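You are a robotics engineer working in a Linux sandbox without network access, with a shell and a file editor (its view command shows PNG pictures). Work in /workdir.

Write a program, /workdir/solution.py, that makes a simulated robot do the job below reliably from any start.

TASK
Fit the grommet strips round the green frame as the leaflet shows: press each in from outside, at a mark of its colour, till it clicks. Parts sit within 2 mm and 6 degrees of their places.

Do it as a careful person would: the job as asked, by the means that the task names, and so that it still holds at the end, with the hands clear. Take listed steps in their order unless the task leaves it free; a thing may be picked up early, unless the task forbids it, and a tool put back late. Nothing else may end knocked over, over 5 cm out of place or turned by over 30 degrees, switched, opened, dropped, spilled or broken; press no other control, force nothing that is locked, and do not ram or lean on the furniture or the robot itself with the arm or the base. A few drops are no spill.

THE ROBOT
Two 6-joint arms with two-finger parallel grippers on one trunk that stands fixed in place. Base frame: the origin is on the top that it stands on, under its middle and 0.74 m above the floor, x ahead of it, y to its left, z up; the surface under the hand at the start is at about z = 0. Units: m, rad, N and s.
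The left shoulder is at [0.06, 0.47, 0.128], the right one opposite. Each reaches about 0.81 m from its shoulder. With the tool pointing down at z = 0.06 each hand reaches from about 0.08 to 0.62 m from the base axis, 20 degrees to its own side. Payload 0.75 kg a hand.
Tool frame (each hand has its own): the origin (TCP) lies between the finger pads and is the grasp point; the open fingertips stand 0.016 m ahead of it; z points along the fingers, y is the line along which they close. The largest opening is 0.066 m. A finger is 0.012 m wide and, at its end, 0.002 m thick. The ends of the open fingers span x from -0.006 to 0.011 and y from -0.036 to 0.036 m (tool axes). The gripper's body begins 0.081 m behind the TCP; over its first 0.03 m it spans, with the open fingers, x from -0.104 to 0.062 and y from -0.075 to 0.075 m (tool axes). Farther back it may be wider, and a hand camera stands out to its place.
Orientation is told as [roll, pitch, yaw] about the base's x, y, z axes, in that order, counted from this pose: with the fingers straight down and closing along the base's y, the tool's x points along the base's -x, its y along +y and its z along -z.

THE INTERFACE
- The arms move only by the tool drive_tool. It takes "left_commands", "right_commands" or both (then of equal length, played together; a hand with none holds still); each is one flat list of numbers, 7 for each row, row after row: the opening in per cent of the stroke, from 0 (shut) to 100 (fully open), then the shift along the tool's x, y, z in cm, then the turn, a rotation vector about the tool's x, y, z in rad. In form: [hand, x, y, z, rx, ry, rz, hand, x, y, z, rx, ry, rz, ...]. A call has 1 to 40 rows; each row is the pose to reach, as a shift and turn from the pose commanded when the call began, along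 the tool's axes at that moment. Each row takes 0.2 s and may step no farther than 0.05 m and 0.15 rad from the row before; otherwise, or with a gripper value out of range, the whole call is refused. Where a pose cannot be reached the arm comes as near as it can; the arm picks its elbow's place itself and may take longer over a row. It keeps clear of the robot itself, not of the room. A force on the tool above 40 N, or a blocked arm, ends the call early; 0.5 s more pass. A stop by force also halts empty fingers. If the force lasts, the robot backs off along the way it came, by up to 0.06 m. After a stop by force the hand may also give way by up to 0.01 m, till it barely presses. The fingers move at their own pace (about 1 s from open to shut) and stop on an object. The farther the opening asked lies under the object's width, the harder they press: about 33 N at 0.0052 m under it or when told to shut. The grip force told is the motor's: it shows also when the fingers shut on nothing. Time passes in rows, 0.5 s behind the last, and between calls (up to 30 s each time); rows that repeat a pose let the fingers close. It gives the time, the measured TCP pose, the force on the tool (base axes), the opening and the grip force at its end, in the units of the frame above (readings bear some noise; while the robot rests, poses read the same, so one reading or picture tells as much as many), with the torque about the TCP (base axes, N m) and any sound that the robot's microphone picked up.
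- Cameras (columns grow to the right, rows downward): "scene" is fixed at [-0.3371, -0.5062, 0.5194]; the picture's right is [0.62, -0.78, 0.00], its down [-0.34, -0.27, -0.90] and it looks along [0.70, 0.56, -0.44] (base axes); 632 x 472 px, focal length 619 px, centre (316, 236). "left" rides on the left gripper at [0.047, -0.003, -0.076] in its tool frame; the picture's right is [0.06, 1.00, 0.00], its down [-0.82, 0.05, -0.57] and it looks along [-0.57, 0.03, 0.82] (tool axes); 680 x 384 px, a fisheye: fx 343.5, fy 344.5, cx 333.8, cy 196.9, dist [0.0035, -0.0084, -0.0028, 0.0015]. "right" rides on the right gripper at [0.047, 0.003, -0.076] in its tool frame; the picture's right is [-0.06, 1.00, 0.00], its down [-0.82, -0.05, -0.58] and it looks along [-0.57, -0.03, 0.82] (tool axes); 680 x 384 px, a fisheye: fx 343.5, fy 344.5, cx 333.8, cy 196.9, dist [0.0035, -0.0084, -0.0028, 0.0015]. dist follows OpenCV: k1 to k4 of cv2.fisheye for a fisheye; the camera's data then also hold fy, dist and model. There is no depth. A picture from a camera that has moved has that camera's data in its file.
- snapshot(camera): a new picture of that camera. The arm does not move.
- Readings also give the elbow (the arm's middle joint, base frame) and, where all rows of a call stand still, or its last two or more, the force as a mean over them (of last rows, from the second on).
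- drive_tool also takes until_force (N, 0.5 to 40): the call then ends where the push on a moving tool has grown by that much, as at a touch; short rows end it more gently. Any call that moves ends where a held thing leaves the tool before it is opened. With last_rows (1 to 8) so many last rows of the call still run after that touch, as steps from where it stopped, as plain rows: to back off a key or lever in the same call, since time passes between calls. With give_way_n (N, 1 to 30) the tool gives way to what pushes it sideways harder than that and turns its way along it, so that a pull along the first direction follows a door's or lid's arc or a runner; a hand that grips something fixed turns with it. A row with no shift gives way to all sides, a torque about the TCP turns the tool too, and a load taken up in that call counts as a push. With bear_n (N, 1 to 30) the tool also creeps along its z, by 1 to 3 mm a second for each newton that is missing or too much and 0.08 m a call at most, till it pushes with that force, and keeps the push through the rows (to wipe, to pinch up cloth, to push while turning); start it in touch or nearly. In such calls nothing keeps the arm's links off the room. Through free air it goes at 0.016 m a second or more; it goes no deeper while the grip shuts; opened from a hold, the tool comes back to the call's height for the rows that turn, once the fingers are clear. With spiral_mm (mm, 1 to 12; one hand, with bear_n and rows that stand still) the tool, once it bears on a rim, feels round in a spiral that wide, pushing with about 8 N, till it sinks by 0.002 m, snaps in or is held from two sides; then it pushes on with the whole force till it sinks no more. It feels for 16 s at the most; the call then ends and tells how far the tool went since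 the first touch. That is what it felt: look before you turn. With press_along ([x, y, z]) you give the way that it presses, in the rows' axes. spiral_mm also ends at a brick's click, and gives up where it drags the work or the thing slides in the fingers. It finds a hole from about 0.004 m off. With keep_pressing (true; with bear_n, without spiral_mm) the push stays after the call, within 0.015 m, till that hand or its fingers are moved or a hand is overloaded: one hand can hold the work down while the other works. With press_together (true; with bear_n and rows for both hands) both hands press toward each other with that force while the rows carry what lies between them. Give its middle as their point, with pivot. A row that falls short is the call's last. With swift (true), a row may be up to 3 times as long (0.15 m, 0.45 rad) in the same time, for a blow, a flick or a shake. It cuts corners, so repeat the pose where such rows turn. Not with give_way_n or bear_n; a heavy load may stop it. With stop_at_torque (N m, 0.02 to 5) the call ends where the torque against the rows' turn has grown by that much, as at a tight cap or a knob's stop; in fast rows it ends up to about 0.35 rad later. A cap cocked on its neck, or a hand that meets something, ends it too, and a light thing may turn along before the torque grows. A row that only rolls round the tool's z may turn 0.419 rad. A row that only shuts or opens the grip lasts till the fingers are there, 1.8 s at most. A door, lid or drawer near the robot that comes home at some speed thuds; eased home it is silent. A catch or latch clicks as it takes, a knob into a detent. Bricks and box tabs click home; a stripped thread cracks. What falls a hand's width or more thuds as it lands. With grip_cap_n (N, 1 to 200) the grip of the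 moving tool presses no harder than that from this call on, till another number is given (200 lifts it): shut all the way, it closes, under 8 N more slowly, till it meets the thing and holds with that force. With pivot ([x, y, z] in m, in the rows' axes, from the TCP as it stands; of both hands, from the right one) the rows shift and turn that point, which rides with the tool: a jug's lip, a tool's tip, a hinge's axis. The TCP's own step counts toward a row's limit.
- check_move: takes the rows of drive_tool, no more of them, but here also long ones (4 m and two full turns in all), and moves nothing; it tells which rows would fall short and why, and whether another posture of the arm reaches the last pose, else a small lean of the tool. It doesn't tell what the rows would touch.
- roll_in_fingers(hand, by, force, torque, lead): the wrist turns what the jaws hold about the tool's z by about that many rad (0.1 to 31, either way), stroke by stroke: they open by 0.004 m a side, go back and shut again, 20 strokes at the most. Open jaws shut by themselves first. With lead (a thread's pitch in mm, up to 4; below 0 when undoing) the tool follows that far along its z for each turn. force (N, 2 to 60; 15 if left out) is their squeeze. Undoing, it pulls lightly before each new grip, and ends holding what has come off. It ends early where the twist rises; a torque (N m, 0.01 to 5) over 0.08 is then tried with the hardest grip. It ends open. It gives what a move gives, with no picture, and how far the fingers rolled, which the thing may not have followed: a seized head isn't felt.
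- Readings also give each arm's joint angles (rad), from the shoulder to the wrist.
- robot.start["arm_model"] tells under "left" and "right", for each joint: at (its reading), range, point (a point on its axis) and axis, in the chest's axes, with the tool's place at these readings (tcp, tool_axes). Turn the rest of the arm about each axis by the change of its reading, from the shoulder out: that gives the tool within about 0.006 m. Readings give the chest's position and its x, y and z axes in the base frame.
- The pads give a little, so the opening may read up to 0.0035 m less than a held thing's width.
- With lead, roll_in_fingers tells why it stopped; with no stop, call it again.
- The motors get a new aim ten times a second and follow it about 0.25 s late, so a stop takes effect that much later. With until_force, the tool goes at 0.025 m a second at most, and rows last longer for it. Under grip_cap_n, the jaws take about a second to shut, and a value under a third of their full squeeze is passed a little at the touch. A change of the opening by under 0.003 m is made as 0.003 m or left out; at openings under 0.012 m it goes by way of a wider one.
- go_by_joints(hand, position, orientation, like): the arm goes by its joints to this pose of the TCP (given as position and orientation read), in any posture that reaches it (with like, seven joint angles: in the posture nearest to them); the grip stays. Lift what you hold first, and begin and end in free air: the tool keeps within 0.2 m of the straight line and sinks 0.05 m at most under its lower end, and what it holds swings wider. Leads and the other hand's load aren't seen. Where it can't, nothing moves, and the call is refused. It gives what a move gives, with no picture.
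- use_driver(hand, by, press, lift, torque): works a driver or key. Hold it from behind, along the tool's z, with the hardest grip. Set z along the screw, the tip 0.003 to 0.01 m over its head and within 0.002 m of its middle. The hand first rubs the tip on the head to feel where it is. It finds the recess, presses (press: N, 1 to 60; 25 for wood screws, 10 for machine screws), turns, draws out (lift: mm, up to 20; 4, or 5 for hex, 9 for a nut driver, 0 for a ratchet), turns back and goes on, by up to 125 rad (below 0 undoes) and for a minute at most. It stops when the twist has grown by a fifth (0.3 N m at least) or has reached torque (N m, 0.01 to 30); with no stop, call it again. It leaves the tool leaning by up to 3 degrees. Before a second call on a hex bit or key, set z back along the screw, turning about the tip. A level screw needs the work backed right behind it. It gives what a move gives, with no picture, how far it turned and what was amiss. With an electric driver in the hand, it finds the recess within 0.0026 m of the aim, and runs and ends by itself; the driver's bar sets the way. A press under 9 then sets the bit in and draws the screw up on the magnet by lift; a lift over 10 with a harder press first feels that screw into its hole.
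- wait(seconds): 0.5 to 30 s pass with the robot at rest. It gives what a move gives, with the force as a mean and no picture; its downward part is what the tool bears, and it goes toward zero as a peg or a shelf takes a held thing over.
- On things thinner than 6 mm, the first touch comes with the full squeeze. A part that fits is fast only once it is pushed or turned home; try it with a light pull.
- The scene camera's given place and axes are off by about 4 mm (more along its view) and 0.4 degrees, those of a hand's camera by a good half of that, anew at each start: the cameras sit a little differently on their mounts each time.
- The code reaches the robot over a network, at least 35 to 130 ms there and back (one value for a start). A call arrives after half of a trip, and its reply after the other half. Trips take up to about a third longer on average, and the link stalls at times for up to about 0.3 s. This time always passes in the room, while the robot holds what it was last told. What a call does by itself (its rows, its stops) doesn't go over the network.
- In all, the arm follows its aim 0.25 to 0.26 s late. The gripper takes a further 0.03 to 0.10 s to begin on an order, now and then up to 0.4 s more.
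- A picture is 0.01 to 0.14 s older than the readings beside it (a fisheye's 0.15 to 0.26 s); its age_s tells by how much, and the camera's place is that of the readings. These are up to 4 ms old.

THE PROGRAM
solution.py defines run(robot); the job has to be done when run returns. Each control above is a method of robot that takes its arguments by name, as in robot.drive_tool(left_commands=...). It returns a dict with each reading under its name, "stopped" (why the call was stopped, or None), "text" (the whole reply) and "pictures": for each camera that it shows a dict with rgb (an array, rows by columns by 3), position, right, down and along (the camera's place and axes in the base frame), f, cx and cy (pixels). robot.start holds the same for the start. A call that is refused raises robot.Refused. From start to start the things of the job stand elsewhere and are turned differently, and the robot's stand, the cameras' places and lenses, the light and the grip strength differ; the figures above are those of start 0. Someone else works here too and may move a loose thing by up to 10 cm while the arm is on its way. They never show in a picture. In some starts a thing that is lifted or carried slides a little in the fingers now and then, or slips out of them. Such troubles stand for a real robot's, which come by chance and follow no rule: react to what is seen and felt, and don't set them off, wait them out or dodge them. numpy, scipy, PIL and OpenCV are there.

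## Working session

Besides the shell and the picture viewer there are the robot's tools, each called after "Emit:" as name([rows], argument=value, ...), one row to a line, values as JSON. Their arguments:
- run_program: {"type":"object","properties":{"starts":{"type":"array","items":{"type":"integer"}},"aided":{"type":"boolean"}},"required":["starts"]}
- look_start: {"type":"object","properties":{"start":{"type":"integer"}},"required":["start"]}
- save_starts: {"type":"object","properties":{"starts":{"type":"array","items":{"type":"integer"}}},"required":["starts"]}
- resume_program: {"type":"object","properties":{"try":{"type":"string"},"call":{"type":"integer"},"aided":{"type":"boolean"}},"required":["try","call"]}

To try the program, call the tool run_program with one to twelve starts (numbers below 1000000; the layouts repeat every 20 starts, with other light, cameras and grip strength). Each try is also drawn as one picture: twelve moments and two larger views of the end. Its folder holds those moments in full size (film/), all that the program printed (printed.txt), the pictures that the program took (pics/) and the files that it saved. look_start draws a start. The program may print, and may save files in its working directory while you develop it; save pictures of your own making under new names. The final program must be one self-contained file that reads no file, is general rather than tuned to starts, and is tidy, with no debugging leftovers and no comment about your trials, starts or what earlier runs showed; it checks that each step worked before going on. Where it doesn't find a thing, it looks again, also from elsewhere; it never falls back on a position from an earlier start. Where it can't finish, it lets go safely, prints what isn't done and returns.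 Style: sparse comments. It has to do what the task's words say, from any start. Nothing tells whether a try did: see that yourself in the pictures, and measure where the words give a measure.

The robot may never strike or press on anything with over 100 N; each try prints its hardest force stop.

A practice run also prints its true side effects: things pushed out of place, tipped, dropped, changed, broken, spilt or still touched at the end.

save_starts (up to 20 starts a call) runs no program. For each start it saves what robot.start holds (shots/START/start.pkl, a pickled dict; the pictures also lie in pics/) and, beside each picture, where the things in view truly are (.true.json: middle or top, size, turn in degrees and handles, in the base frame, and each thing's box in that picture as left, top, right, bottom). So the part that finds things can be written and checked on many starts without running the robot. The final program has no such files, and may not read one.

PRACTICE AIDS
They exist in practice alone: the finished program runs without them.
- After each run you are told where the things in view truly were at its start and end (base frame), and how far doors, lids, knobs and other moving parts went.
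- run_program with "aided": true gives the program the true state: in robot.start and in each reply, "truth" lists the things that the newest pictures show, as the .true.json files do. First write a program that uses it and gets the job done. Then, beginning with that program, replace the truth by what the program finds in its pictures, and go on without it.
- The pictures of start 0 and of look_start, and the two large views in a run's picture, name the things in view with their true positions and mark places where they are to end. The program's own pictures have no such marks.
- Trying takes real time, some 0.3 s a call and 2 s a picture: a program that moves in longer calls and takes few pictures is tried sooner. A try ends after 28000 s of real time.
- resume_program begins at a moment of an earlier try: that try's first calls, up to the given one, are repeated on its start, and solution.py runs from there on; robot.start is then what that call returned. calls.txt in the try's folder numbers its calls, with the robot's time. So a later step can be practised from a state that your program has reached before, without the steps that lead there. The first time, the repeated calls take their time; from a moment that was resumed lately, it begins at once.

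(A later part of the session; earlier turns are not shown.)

```bash
cd /workdir; cat dev/sba.py dev/lib2.py dev/view.py dev/state.py
```

```text
from geo import *; from view import *
from scipy.optimize import least_squares
np.set_printoptions(precision=2,suppress=True,linewidth=200)
sn=['L','t','h','k','pitch','len','r','splay','tipk','endk','cap']
def init(n): return np.array([{2:8.5,3:13.3,4:18}[n],4,5,.009,9.4,9.5,1.4,0,1,0,1.4])
def pts(P,n,F,eye):
    L,t,h,k,pitch,ln,r,splay,tipk,endk,cap=P; o=np.zeros((len(F),3)); m=F[:,0]==0
    u,v,w=F[m,1:4].T; y=u*(L+endk*v*t); o[m]=np.c_[k*y*y/2-v*t,y,w*h]
    m=~m; i,a,ph=F[m,1:4].T; y=(i-(n-1)/2)*pitch; d=np.c_[np.cos(splay*y*.01),-np.sin(splay*y*.01),0*y]
    base=np.c_[k*y*y/2*tipk,y,0*y]; c=base+d*((ln-cap)*a)[:,None]; v=c-eye; v/=np.linalg.norm(v,axis=1)[:,None]
    e1=np.cross(v,d); e1/=np.linalg.norm(e1,axis=1)[:,None]; e2=np.cross(e1,v)
    e=e1*np.sin(ph)[:,None]+e2*np.cos(ph)[:,None]; ed=(e*d).sum(1); s=np.sqrt(r*r*(1-ed**2)+cap*cap*ed**2)
    o[m]=c+(r*r*(e-d*ed[:,None])+cap*cap*d*ed[:,None])/s[:,None]
    return o
def feats(n):
    F=[];dF=[]
    for v in(0,1):
        for w in(-1,1):
            for u in np.linspace(-.88,.88,5*n): F.append([0,u,v,w]); dF.append([0,.01,0,0])
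    for u in(-1,1):
        for w in(-1,1):
            for v in(.35,.65): F.append([0,u,v,w]); dF.append([0,0,.01,0])
        for v in(0,1):
            for w in(-.6,-.2,.2,.6): F.append([0,u,v,w]); dF.append([0,0,0,.01])
    for i in range(n):
        for ph in(-np.pi/2,np.pi/2):
            for a in np.linspace(.1,.95,7): F.append([1,i,a,ph]); dF.append([0,0,.01,0])
        for ph in(-.8,-.3,.3,.8): F.append([1,i,1,ph]); dF.append([0,0,0,.01])
    return np.array(F),np.array(dF)
def mask(p,T,P,n,Z=4):
    eye=inv(T)[:3,3]; us=np.linspace(-1,1,7); polys=[]
    for a,b in zip(us,us[1:]): polys.append([[0,u,v,w] for u in(a,b) for v in(0,1) for w in(-1,1)])
    for i in range(n): polys.append([[1,i,0,s*np.pi/2] for s in(1,-1)]+[[1,i,1,ph] for ph in np.linspace(-np.pi,np.pi,13)])
    uv=[proj(p,ap(T,pts(P,n,np.array(f,float),eye))) for f in polys]; o=np.floor(np.vstack(uv).min(0))-8; sz=((np.vstack(uv).max(0)-o+8)*Z).astype(int)
    m=np.zeros(sz[::-1],np.uint8)
    for u in uv: cv2.fillConvexPoly(m,cv2.convexHull(((u-o)*Z*16).astype(np.int32)),1,8,4)
    return lambda q: m[np.clip(((q[...,1]-o[1])*Z+.5).astype(int),0,sz[1]-1),np.clip(((q[...,0]-o[0])*Z+.5).astype(int),0,sz[0]-1)]>0
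def chan(pr,n):
    R,G,B=pr[...,0],pr[...,1],pr[...,2]; s=(R+G+B)/3+15
    return {2:(R-1.25*G)/s,3:(.62*G-B)/s*1.6,4:-np.log(R+15)*.8}[n]
def smeasure(p,T,P,n,R):
    img=p['rgb'].astype(np.float32); eye=inv(T)[:3,3]; F,dF=feats(n); cov=mask(p,T,P,n)
    uv=proj(p,ap(T,pts(P,n,F,eye))); tg=proj(p,ap(T,pts(P,n,F+dF,eye)))-uv; tg/=np.linalg.norm(tg,axis=1)[:,None]+1e-12; nr=np.c_[-tg[:,1],tg[:,0]]
    nr[cov(uv+nr*.7)]*=-1
    ok=~cov(uv+nr*.7)&~cov(uv+nr*3+tg)&~cov(uv+nr*3-tg)&cov(uv-nr*2.5)&(uv[:,0]>5)&(uv[:,0]<674)&(uv[:,1]>5)&(uv[:,1]<378)
    F,uv,nr,tg=F[ok],uv[ok],nr[ok],tg[ok]; ts=np.arange(-R-3,R+3.01,.5)
    pr=sum(samp(img,uv[:,None]+ts[None,:,None]*nr[:,None]+k*tg[:,None]) for k in(-.6,0,.6))/3; ch=chan(pr,n)
    d=ch[:,:-6]-ch[:,6:]; d=d[:,3:-3]; i=d.argmax(1)+6; ar=np.arange(len(uv)); ok=d.max(1)>.2
    s=pr[ar[:,None],i[:,None]+np.arange(-5,6)]; f=s[:,:2].mean(1); b=s[:,-2:].mean(1)
    w=b-f if n==4 else b-f*((b*f).sum(1)/(f*f).sum(1))[:,None]
    y=((s-f[:,None])*w[:,None]).sum(-1)/(((b-f)*w).sum(1)[:,None]+1e-6); ok&=np.linalg.norm(w,axis=1)>12
    o=ts[i]+2-np.trapezoid(np.clip(y[:,1:-1],-.2,1.2),dx=.5,axis=1)
    return F[ok],(uv+nr*o[:,None])[ok],nr[ok]
def sres(p,T,P,n,m): return ((proj(p,ap(T,pts(P,n,m[0],inv(T)[:3,3])))-m[1])*m[2]).sum(1)
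def sfit(p,T,P,n,Rs=(6,4,2,2)):
    for R in Rs:
        m=smeasure(p,T,P,n,R); T0=T
        x=least_squares(lambda x:np.r_[sres(p,T0@se3(x),P,n,m),x[:3]/3,x[3:]/(.02 if R>3 else .1)],np.zeros(6),loss='cauchy',f_scale=R/5,x_scale=[1,1,1,.05,.05,.05]).x; T=T0@se3(x)
    return T,m
def sdraw(p,T,P,n,m,z=4,r=75):
    c=proj(p,ap(T,np.array([[3.,0,0]])))[0].astype(int); im=cv2.resize(cv2.getRectSubPix(p['rgb'],(2*r+1,2*(r*2//3)+1),tuple(c*1.)),None,fx=z,fy=z,interpolation=cv2.INTER_CUBIC); o=c-[r,r*2//3]
    for a,b in zip(proj(p,ap(T,pts(P,n,m[0],inv(T)[:3,3]))),m[1]):
        cv2.circle(im,tuple(((b-o+.5)*z*16-8).astype(int)),20,(0,0,255),-1,cv2.LINE_AA,4); cv2.circle(im,tuple(((a-o+.5)*z*16-8).astype(int)),16,(0,255,0),-1,cv2.LINE_AA,4)
    return im
if __name__=='__main__':
    import json
    th=json.load(open('../shots/0/pics/000_scene.true.json'))['things']; S=shots('004_start0'); ims=[]; out={}
    for n,nm in((4,'long'),(3,'medium'),(2,'short')):
        P=init(n); data=[]
        for k,e in S.items():
            if k[0] not in 'lms': continue
            p=e[3]; C=campose(p); C[:3,3]=C[:3,3]*1000; Tt=np.eye(4); Tt[:3,3]=np.array(e[4]['right_position'])*1000
            C=Tt@se3(np.r_[0,3.3,0,np.radians([1.1,0,1.4])])@inv(Tt)@C
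            for t in th:
                if not t['name'].startswith(nm): continue
                W=se3(np.r_[np.array(t['centre'])*1000,0,0,np.radians(3)])@se3(np.r_[-3,0,0,0,0,0.]); T=inv(C)@W; uv=proj(p,T[:3,3])
                if T[2,3]<0 or np.linalg.norm(T[:3,3])>150 or not(60<uv[0]<620 and 25<uv[1]<260) or (uv[1]>100 and abs(uv[0]-340)>60): continue
                ch=chan(p['rgb'].astype(np.float32),n); cov=mask(p,T,P,n); yy,xx=np.mgrid[-40:41,-70:71]; g=np.stack([xx,yy],-1)+uv.round(); tp=cov(g).astype(np.float32)
                reg=cv2.getRectSubPix(ch,(141+60,81+60),tuple(uv.round())); sc=cv2.matchTemplate(reg,tp,cv2.TM_CCOEFF_NORMED); _,v,_,loc=cv2.minMaxLoc(sc)
                if v<.6: continue
                T[:3,3]=rays(p,uv+np.array(loc)-30)*np.linalg.norm(T[:3,3]); T,m=sfit(p,T,P,n); data.append([p,T,m,k])
        for it in range(4):
            def res(x): return np.concatenate([sres(p,T@se3(x[11+6*i:17+6*i]),P+x[:11],n,m) for i,(p,T,m,k) in enumerate(data)]+[[(P[4]+x[4]-9.4)*100],(P+x[:11]-init(n))/[1,1,1,.01,1,1,1,1,1,.3,1],x[11:]*.1])
            x=least_squares(res,np.zeros(11+6*len(data)),loss='cauchy',f_scale=.4,x_scale='jac',max_nfev=12).x; P=P+x[:11]
            for i,d in enumerate(data): d[1],d[2]=sfit(d[0],d[1]@se3(x[11+6*i:17+6*i]),P,n,(2,))
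        print(nm,len(data),{a:round(float(b),4) for a,b in zip(sn,P)},np.median(np.abs(np.concatenate([sres(p,T,P,n,m) for p,T,m,k in data])))); out[n]=P
        ims+=[sdraw(p,T,P,n,m,3) for p,T,m,k in data[::max(1,len(data)//8)][:8]]
    montage(ims,4); pickle.dump(out,open('../tmp/SP.pkl','wb'))
import pickle, time
np.set_printoptions(precision=2,suppress=True,linewidth=200)
R0=np.diag([-1.,1,-1])
def rpy(r,p,y): return Rot.from_euler('xyz',[r,p,y]).as_matrix()@R0
def pose(p,R=np.eye(3)):
    T=np.eye(4); T[:3,:3]=R; T[:3,3]=p; return T
def tool(p,yaw,pitch=0.): return pose(p,rpy(0,pitch,yaw))
def deg(v): return np.r_[v[:3],np.degrees(v[3:])]
LOG=[]
BAND=np.array([4.5,8.5,5,2,1.2,4.5])*1e-3
class Arm:
    def __init__(s,robot,side,g=100):
        s.r=robot; s.side=side; s.last=start=robot.start; s.g=g
        m=start['arm_model'][side]; s.idx=[0,1,3,4,5,6]
        s.at=np.array(m['at'])[s.idx]; s.pt=(np.array(m['point'])[s.idx]+start['chest position'])*1000; s.ax=np.array(m['axis'])[s.idx]; s.ax/=np.linalg.norm(s.ax,axis=1)[:,None]
        u,_,v=np.linalg.svd(np.array(m['tool_axes']).T); s.T0=pose((np.array(m['tcp'])+start['chest position'])*1000,u@v)
        s.cmd=s.meas(); s.X=inv(s.meas())@s.cam(start['pictures'][side]); s.z=np.zeros(6)
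    def cam(s,p):
        C=campose(p); C[:3,3]*=1000; return C
    def fk(s,q,jac=False):
        T=np.eye(4); pts=[];axs=[]
        for a,p,d in zip(s.ax,s.pt,q-s.at):
            pts.append(ap(T,p)); axs.append(T[:3,:3]@a)
            R=Rot.from_rotvec(a*d).as_matrix(); T=T@pose(p-R@p,R)
        T=T@s.T0
        if not jac: return T
        return T,np.vstack([np.cross(axs,T[:3,3]-np.array(pts)).T,np.array(axs).T])
    def ik(s,G,q):
        for i in range(30):
            T,J=s.fk(q,True); e=np.r_[(G[:3,3]-T[:3,3])/1000,Rot.from_matrix(G[:3,:3]@T[:3,:3].T).as_rotvec()]; J[:3]/=1000
            d=np.linalg.solve(J.T@J+1e-6*np.eye(6),J.T@e); q=q+d/max(1,np.abs(d).max()/.3)
            if np.abs(d).max()<1e-6: break
        return q
    def meas(s): return pose(np.array(s.last[s.side+'_position'])*1000, rpy(*s.last[s.side+'_orientation']))
    def q(s): return s.ik(s.meas(),np.array(s.last[s.side+'_joint angles'])[s.idx])
    def path(s,Ts,g=None,**kw):
        g=s.g if g is None else g; rows=[]
        for T in Ts:
            v=tovec(inv(s.cmd)@T); rows+=[g,*(v[:3]/10),*v[3:]]
        qc=s.ik(s.cmd,s.q())
        for T in Ts:
            qn=s.ik(T,qc); s.z=np.clip(s.z+(qn-qc)/BAND,-1,1); qc=qn
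        s.last=s.r.drive_tool(**{s.side+'_commands':[float(v) for v in rows]},**kw); s.g=g; s.cmd=Ts[-1]
        LOG.append(('move',s.side,Ts[-1],g,kw,{k:v for k,v in s.last.items() if k not in('pictures',)}))
        if s.last['stopped']: print('STOP',s.last['stopped'])
        return s.last
    def go(s,T,step=35,ang=0.13,hold=0,**kw):
        v=tovec(inv(s.cmd)@T); n=int(max(1,np.ceil(np.linalg.norm(v[:3])/step),np.ceil(np.linalg.norm(v[3:])/ang)))
        return s.path([s.cmd@se3(v*k/n) for k in range(1,n+1)]+[T]*hold,**kw)
    def shot(s,name,cam=None):
        o=s.r.snapshot(camera=cam or s.side); p=o['pictures'][cam or s.side]
        LOG.append(('shot',s.side,name,p,{k:v for k,v in s.last.items() if k not in('pictures',)},o.get('truth')))
        s.truth=o.get('truth'); return p
    def fine(s,G,tol=.5,n=6,rtol=.012):
        for i in range(n+1):
            T=s.meas(); e=np.r_[G[:3,3]-T[:3,3],Rot.from_matrix(G[:3,:3]@T[:3,:3].T).as_rotvec()]
            if i==n or (np.abs(e[:3]).max()<tol and np.abs(e[3:]).max()<rtol): break
            q=s.q(); J=s.fk(q,True)[1]
            if np.abs(e[:3]).max()>2.5 or np.abs(e[3:]).max()>rtol: d=s.ik(G,q)-q; d[np.abs(d)<BAND*.25]=0
            else:
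                cols=[3,4]+([2] if abs(e[2])>tol else []); d=np.zeros(6); k=len(cols)
                d[cols]=np.linalg.solve(J[:k,cols],e[:k])
            dc=d+(np.sign(d)-s.z)*BAND*.8*(d!=0); qc=s.ik(s.cmd,q)
            s.go(s.fk(qc+dc),hold=1,step=10,ang=.05)
        print('  fine',i,deg(e)); return e
def dump(): pickle.dump(LOG,open('log.pkl','wb'))
FP=np.array([113.351,7.462,0,-0.719,0,-0.127,0,-0.093,3.295,4.818,37.693,75.329,117.671,164.773,216.584,273.026,329.484,6.431,11.22,15.929,5.527,1.765,14.115,9.416,3.502,3.134,4.162,3.355,0,2.72])
M=Model(FP)
SP={n:np.array([L,4,5,.0087,9.4,9.6,1.58,0,1,0,1.8]) for n,L in((4,17.92),(3,13.33),(2,8.51))}
def findstrip(p,T,n):
    T=T.copy(); P=SP[n]; uv=proj(p,T[:3,3])
    ch=chan(p['rgb'].astype(np.float32),n); cov=mask(p,T,P,n); yy,xx=np.mgrid[-40:41,-70:71]; g=np.stack([xx,yy],-1)+uv.round(); tp=cov(g).astype(np.float32)
    reg=cv2.getRectSubPix(ch,(141+70,81+70),tuple(uv.round())); sc=cv2.matchTemplate(reg,tp,cv2.TM_CCOEFF_NORMED); _,v,_,loc=cv2.minMaxLoc(sc)
    T[:3,3]=rays(p,uv+np.array(loc)-35)*np.linalg.norm(T[:3,3]); return sfit(p,T,P,n)
def place(k):
    c,t,n=M.at(k*9.416); x=-n; z=np.array([0,0,1.]); return pose(c+n*3.5,np.c_[x,np.cross(z,x),z])
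import pickle,cv2,numpy as np,sys
def shots(run): return {e[2]:e for e in pickle.load(open(f'/workdir/runs/{run}/log.pkl','rb')) if e[0]=='shot'}
def montage(ims,cols,out='/workdir/tmp/m.png',labels=None):
    ims=[np.ascontiguousarray(i) for i in ims]
    if labels:
        for i,l in zip(ims,labels): cv2.putText(i,str(l),(4,16),0,0.5,(255,0,255),1,cv2.LINE_AA)
    while len(ims)%cols: ims.append(np.zeros_like(ims[0]))
    cv2.imwrite(out,np.vstack([np.hstack(ims[r:r+cols]) for r in range(0,len(ims),cols)])[:,:,::-1])
def plot(series,w=420,h=280,title=''):
    im=np.full((h,w,3),255,np.uint8); X=np.concatenate([s[0] for s in series]); Y=np.concatenate([s[1] for s in series])
    x0,x1,y0,y1=X.min(),X.max()+1e-9,Y.min(),Y.max()+1e-9
    f=lambda x,y:(int((40+(x-x0)/(x1-x0)*(w-50))*16),int((h-20-(y-y0)/(y1-y0)*(h-40))*16))
    if y0<0<y1: cv2.line(im,f(x0,0),f(x1,0),(200,200,200),1,cv2.LINE_AA,4)
    if x0<0<x1: cv2.line(im,f(0,y0),f(0,y1),(200,200,200),1,cv2.LINE_AA,4)
    for s,c in zip(series,[(0,0,220),(220,0,0),(0,150,0),(200,120,0),(150,0,150),(0,0,0)]):
        pts=[f(x,y) for x,y in zip(s[0],s[1])]
        for p in pts: cv2.circle(im,p,28,c,-1,cv2.LINE_AA,4)
        if len(s)>2:
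            for a,b in zip(pts,pts[1:]): cv2.line(im,a,b,c,1,cv2.LINE_AA,4)
    for t,p in (('%.3g'%y1,(0,22)),('%.3g'%y0,(0,h-20)),('%.3g'%x0,(35,h-4)),('%.3g'%x1,(w-45,h-4)),(title,(w//2-40,12))): cv2.putText(im,t,p,0,.4,(0,0,0),1,cv2.LINE_AA)
    return im
def zoom(e,box=(230,100,440,240),z=2.2,gam=.7): return cv2.resize((255*(e[3]['rgb'][box[1]:box[3],box[0]:box[2]]/255.)**gam).astype(np.uint8),None,fx=z,fy=z,interpolation=cv2.INTER_CUBIC)
import sys,pickle,base64
run,side=sys.argv[1:3]; st=pickle.load(open('../shots/%s/start.pkl'%run.split('start')[1],'rb'))
for p in st['pictures'].values(): p.pop('rgb')
L=pickle.load(open(f'../runs/{run}/log.pkl','rb')); e=[e for e in L if e[0]=='move' and e[1]==side][-1]
print("import base64\nST,CMD,LAST=pickle.loads(base64.b64decode(%r))"%base64.b64encode(pickle.dumps((st,e[2],e[5]))))
print('''def resume(robot,side,g):
    class R: start=ST
    A=Arm(R,side,g); A.r=robot; A.cmd=CMD; A.last=LAST; return A
def extra(r): return [l for l in r['text'].split('\\n') if not l.startswith(('left','right','chest','t:'))]''')
```

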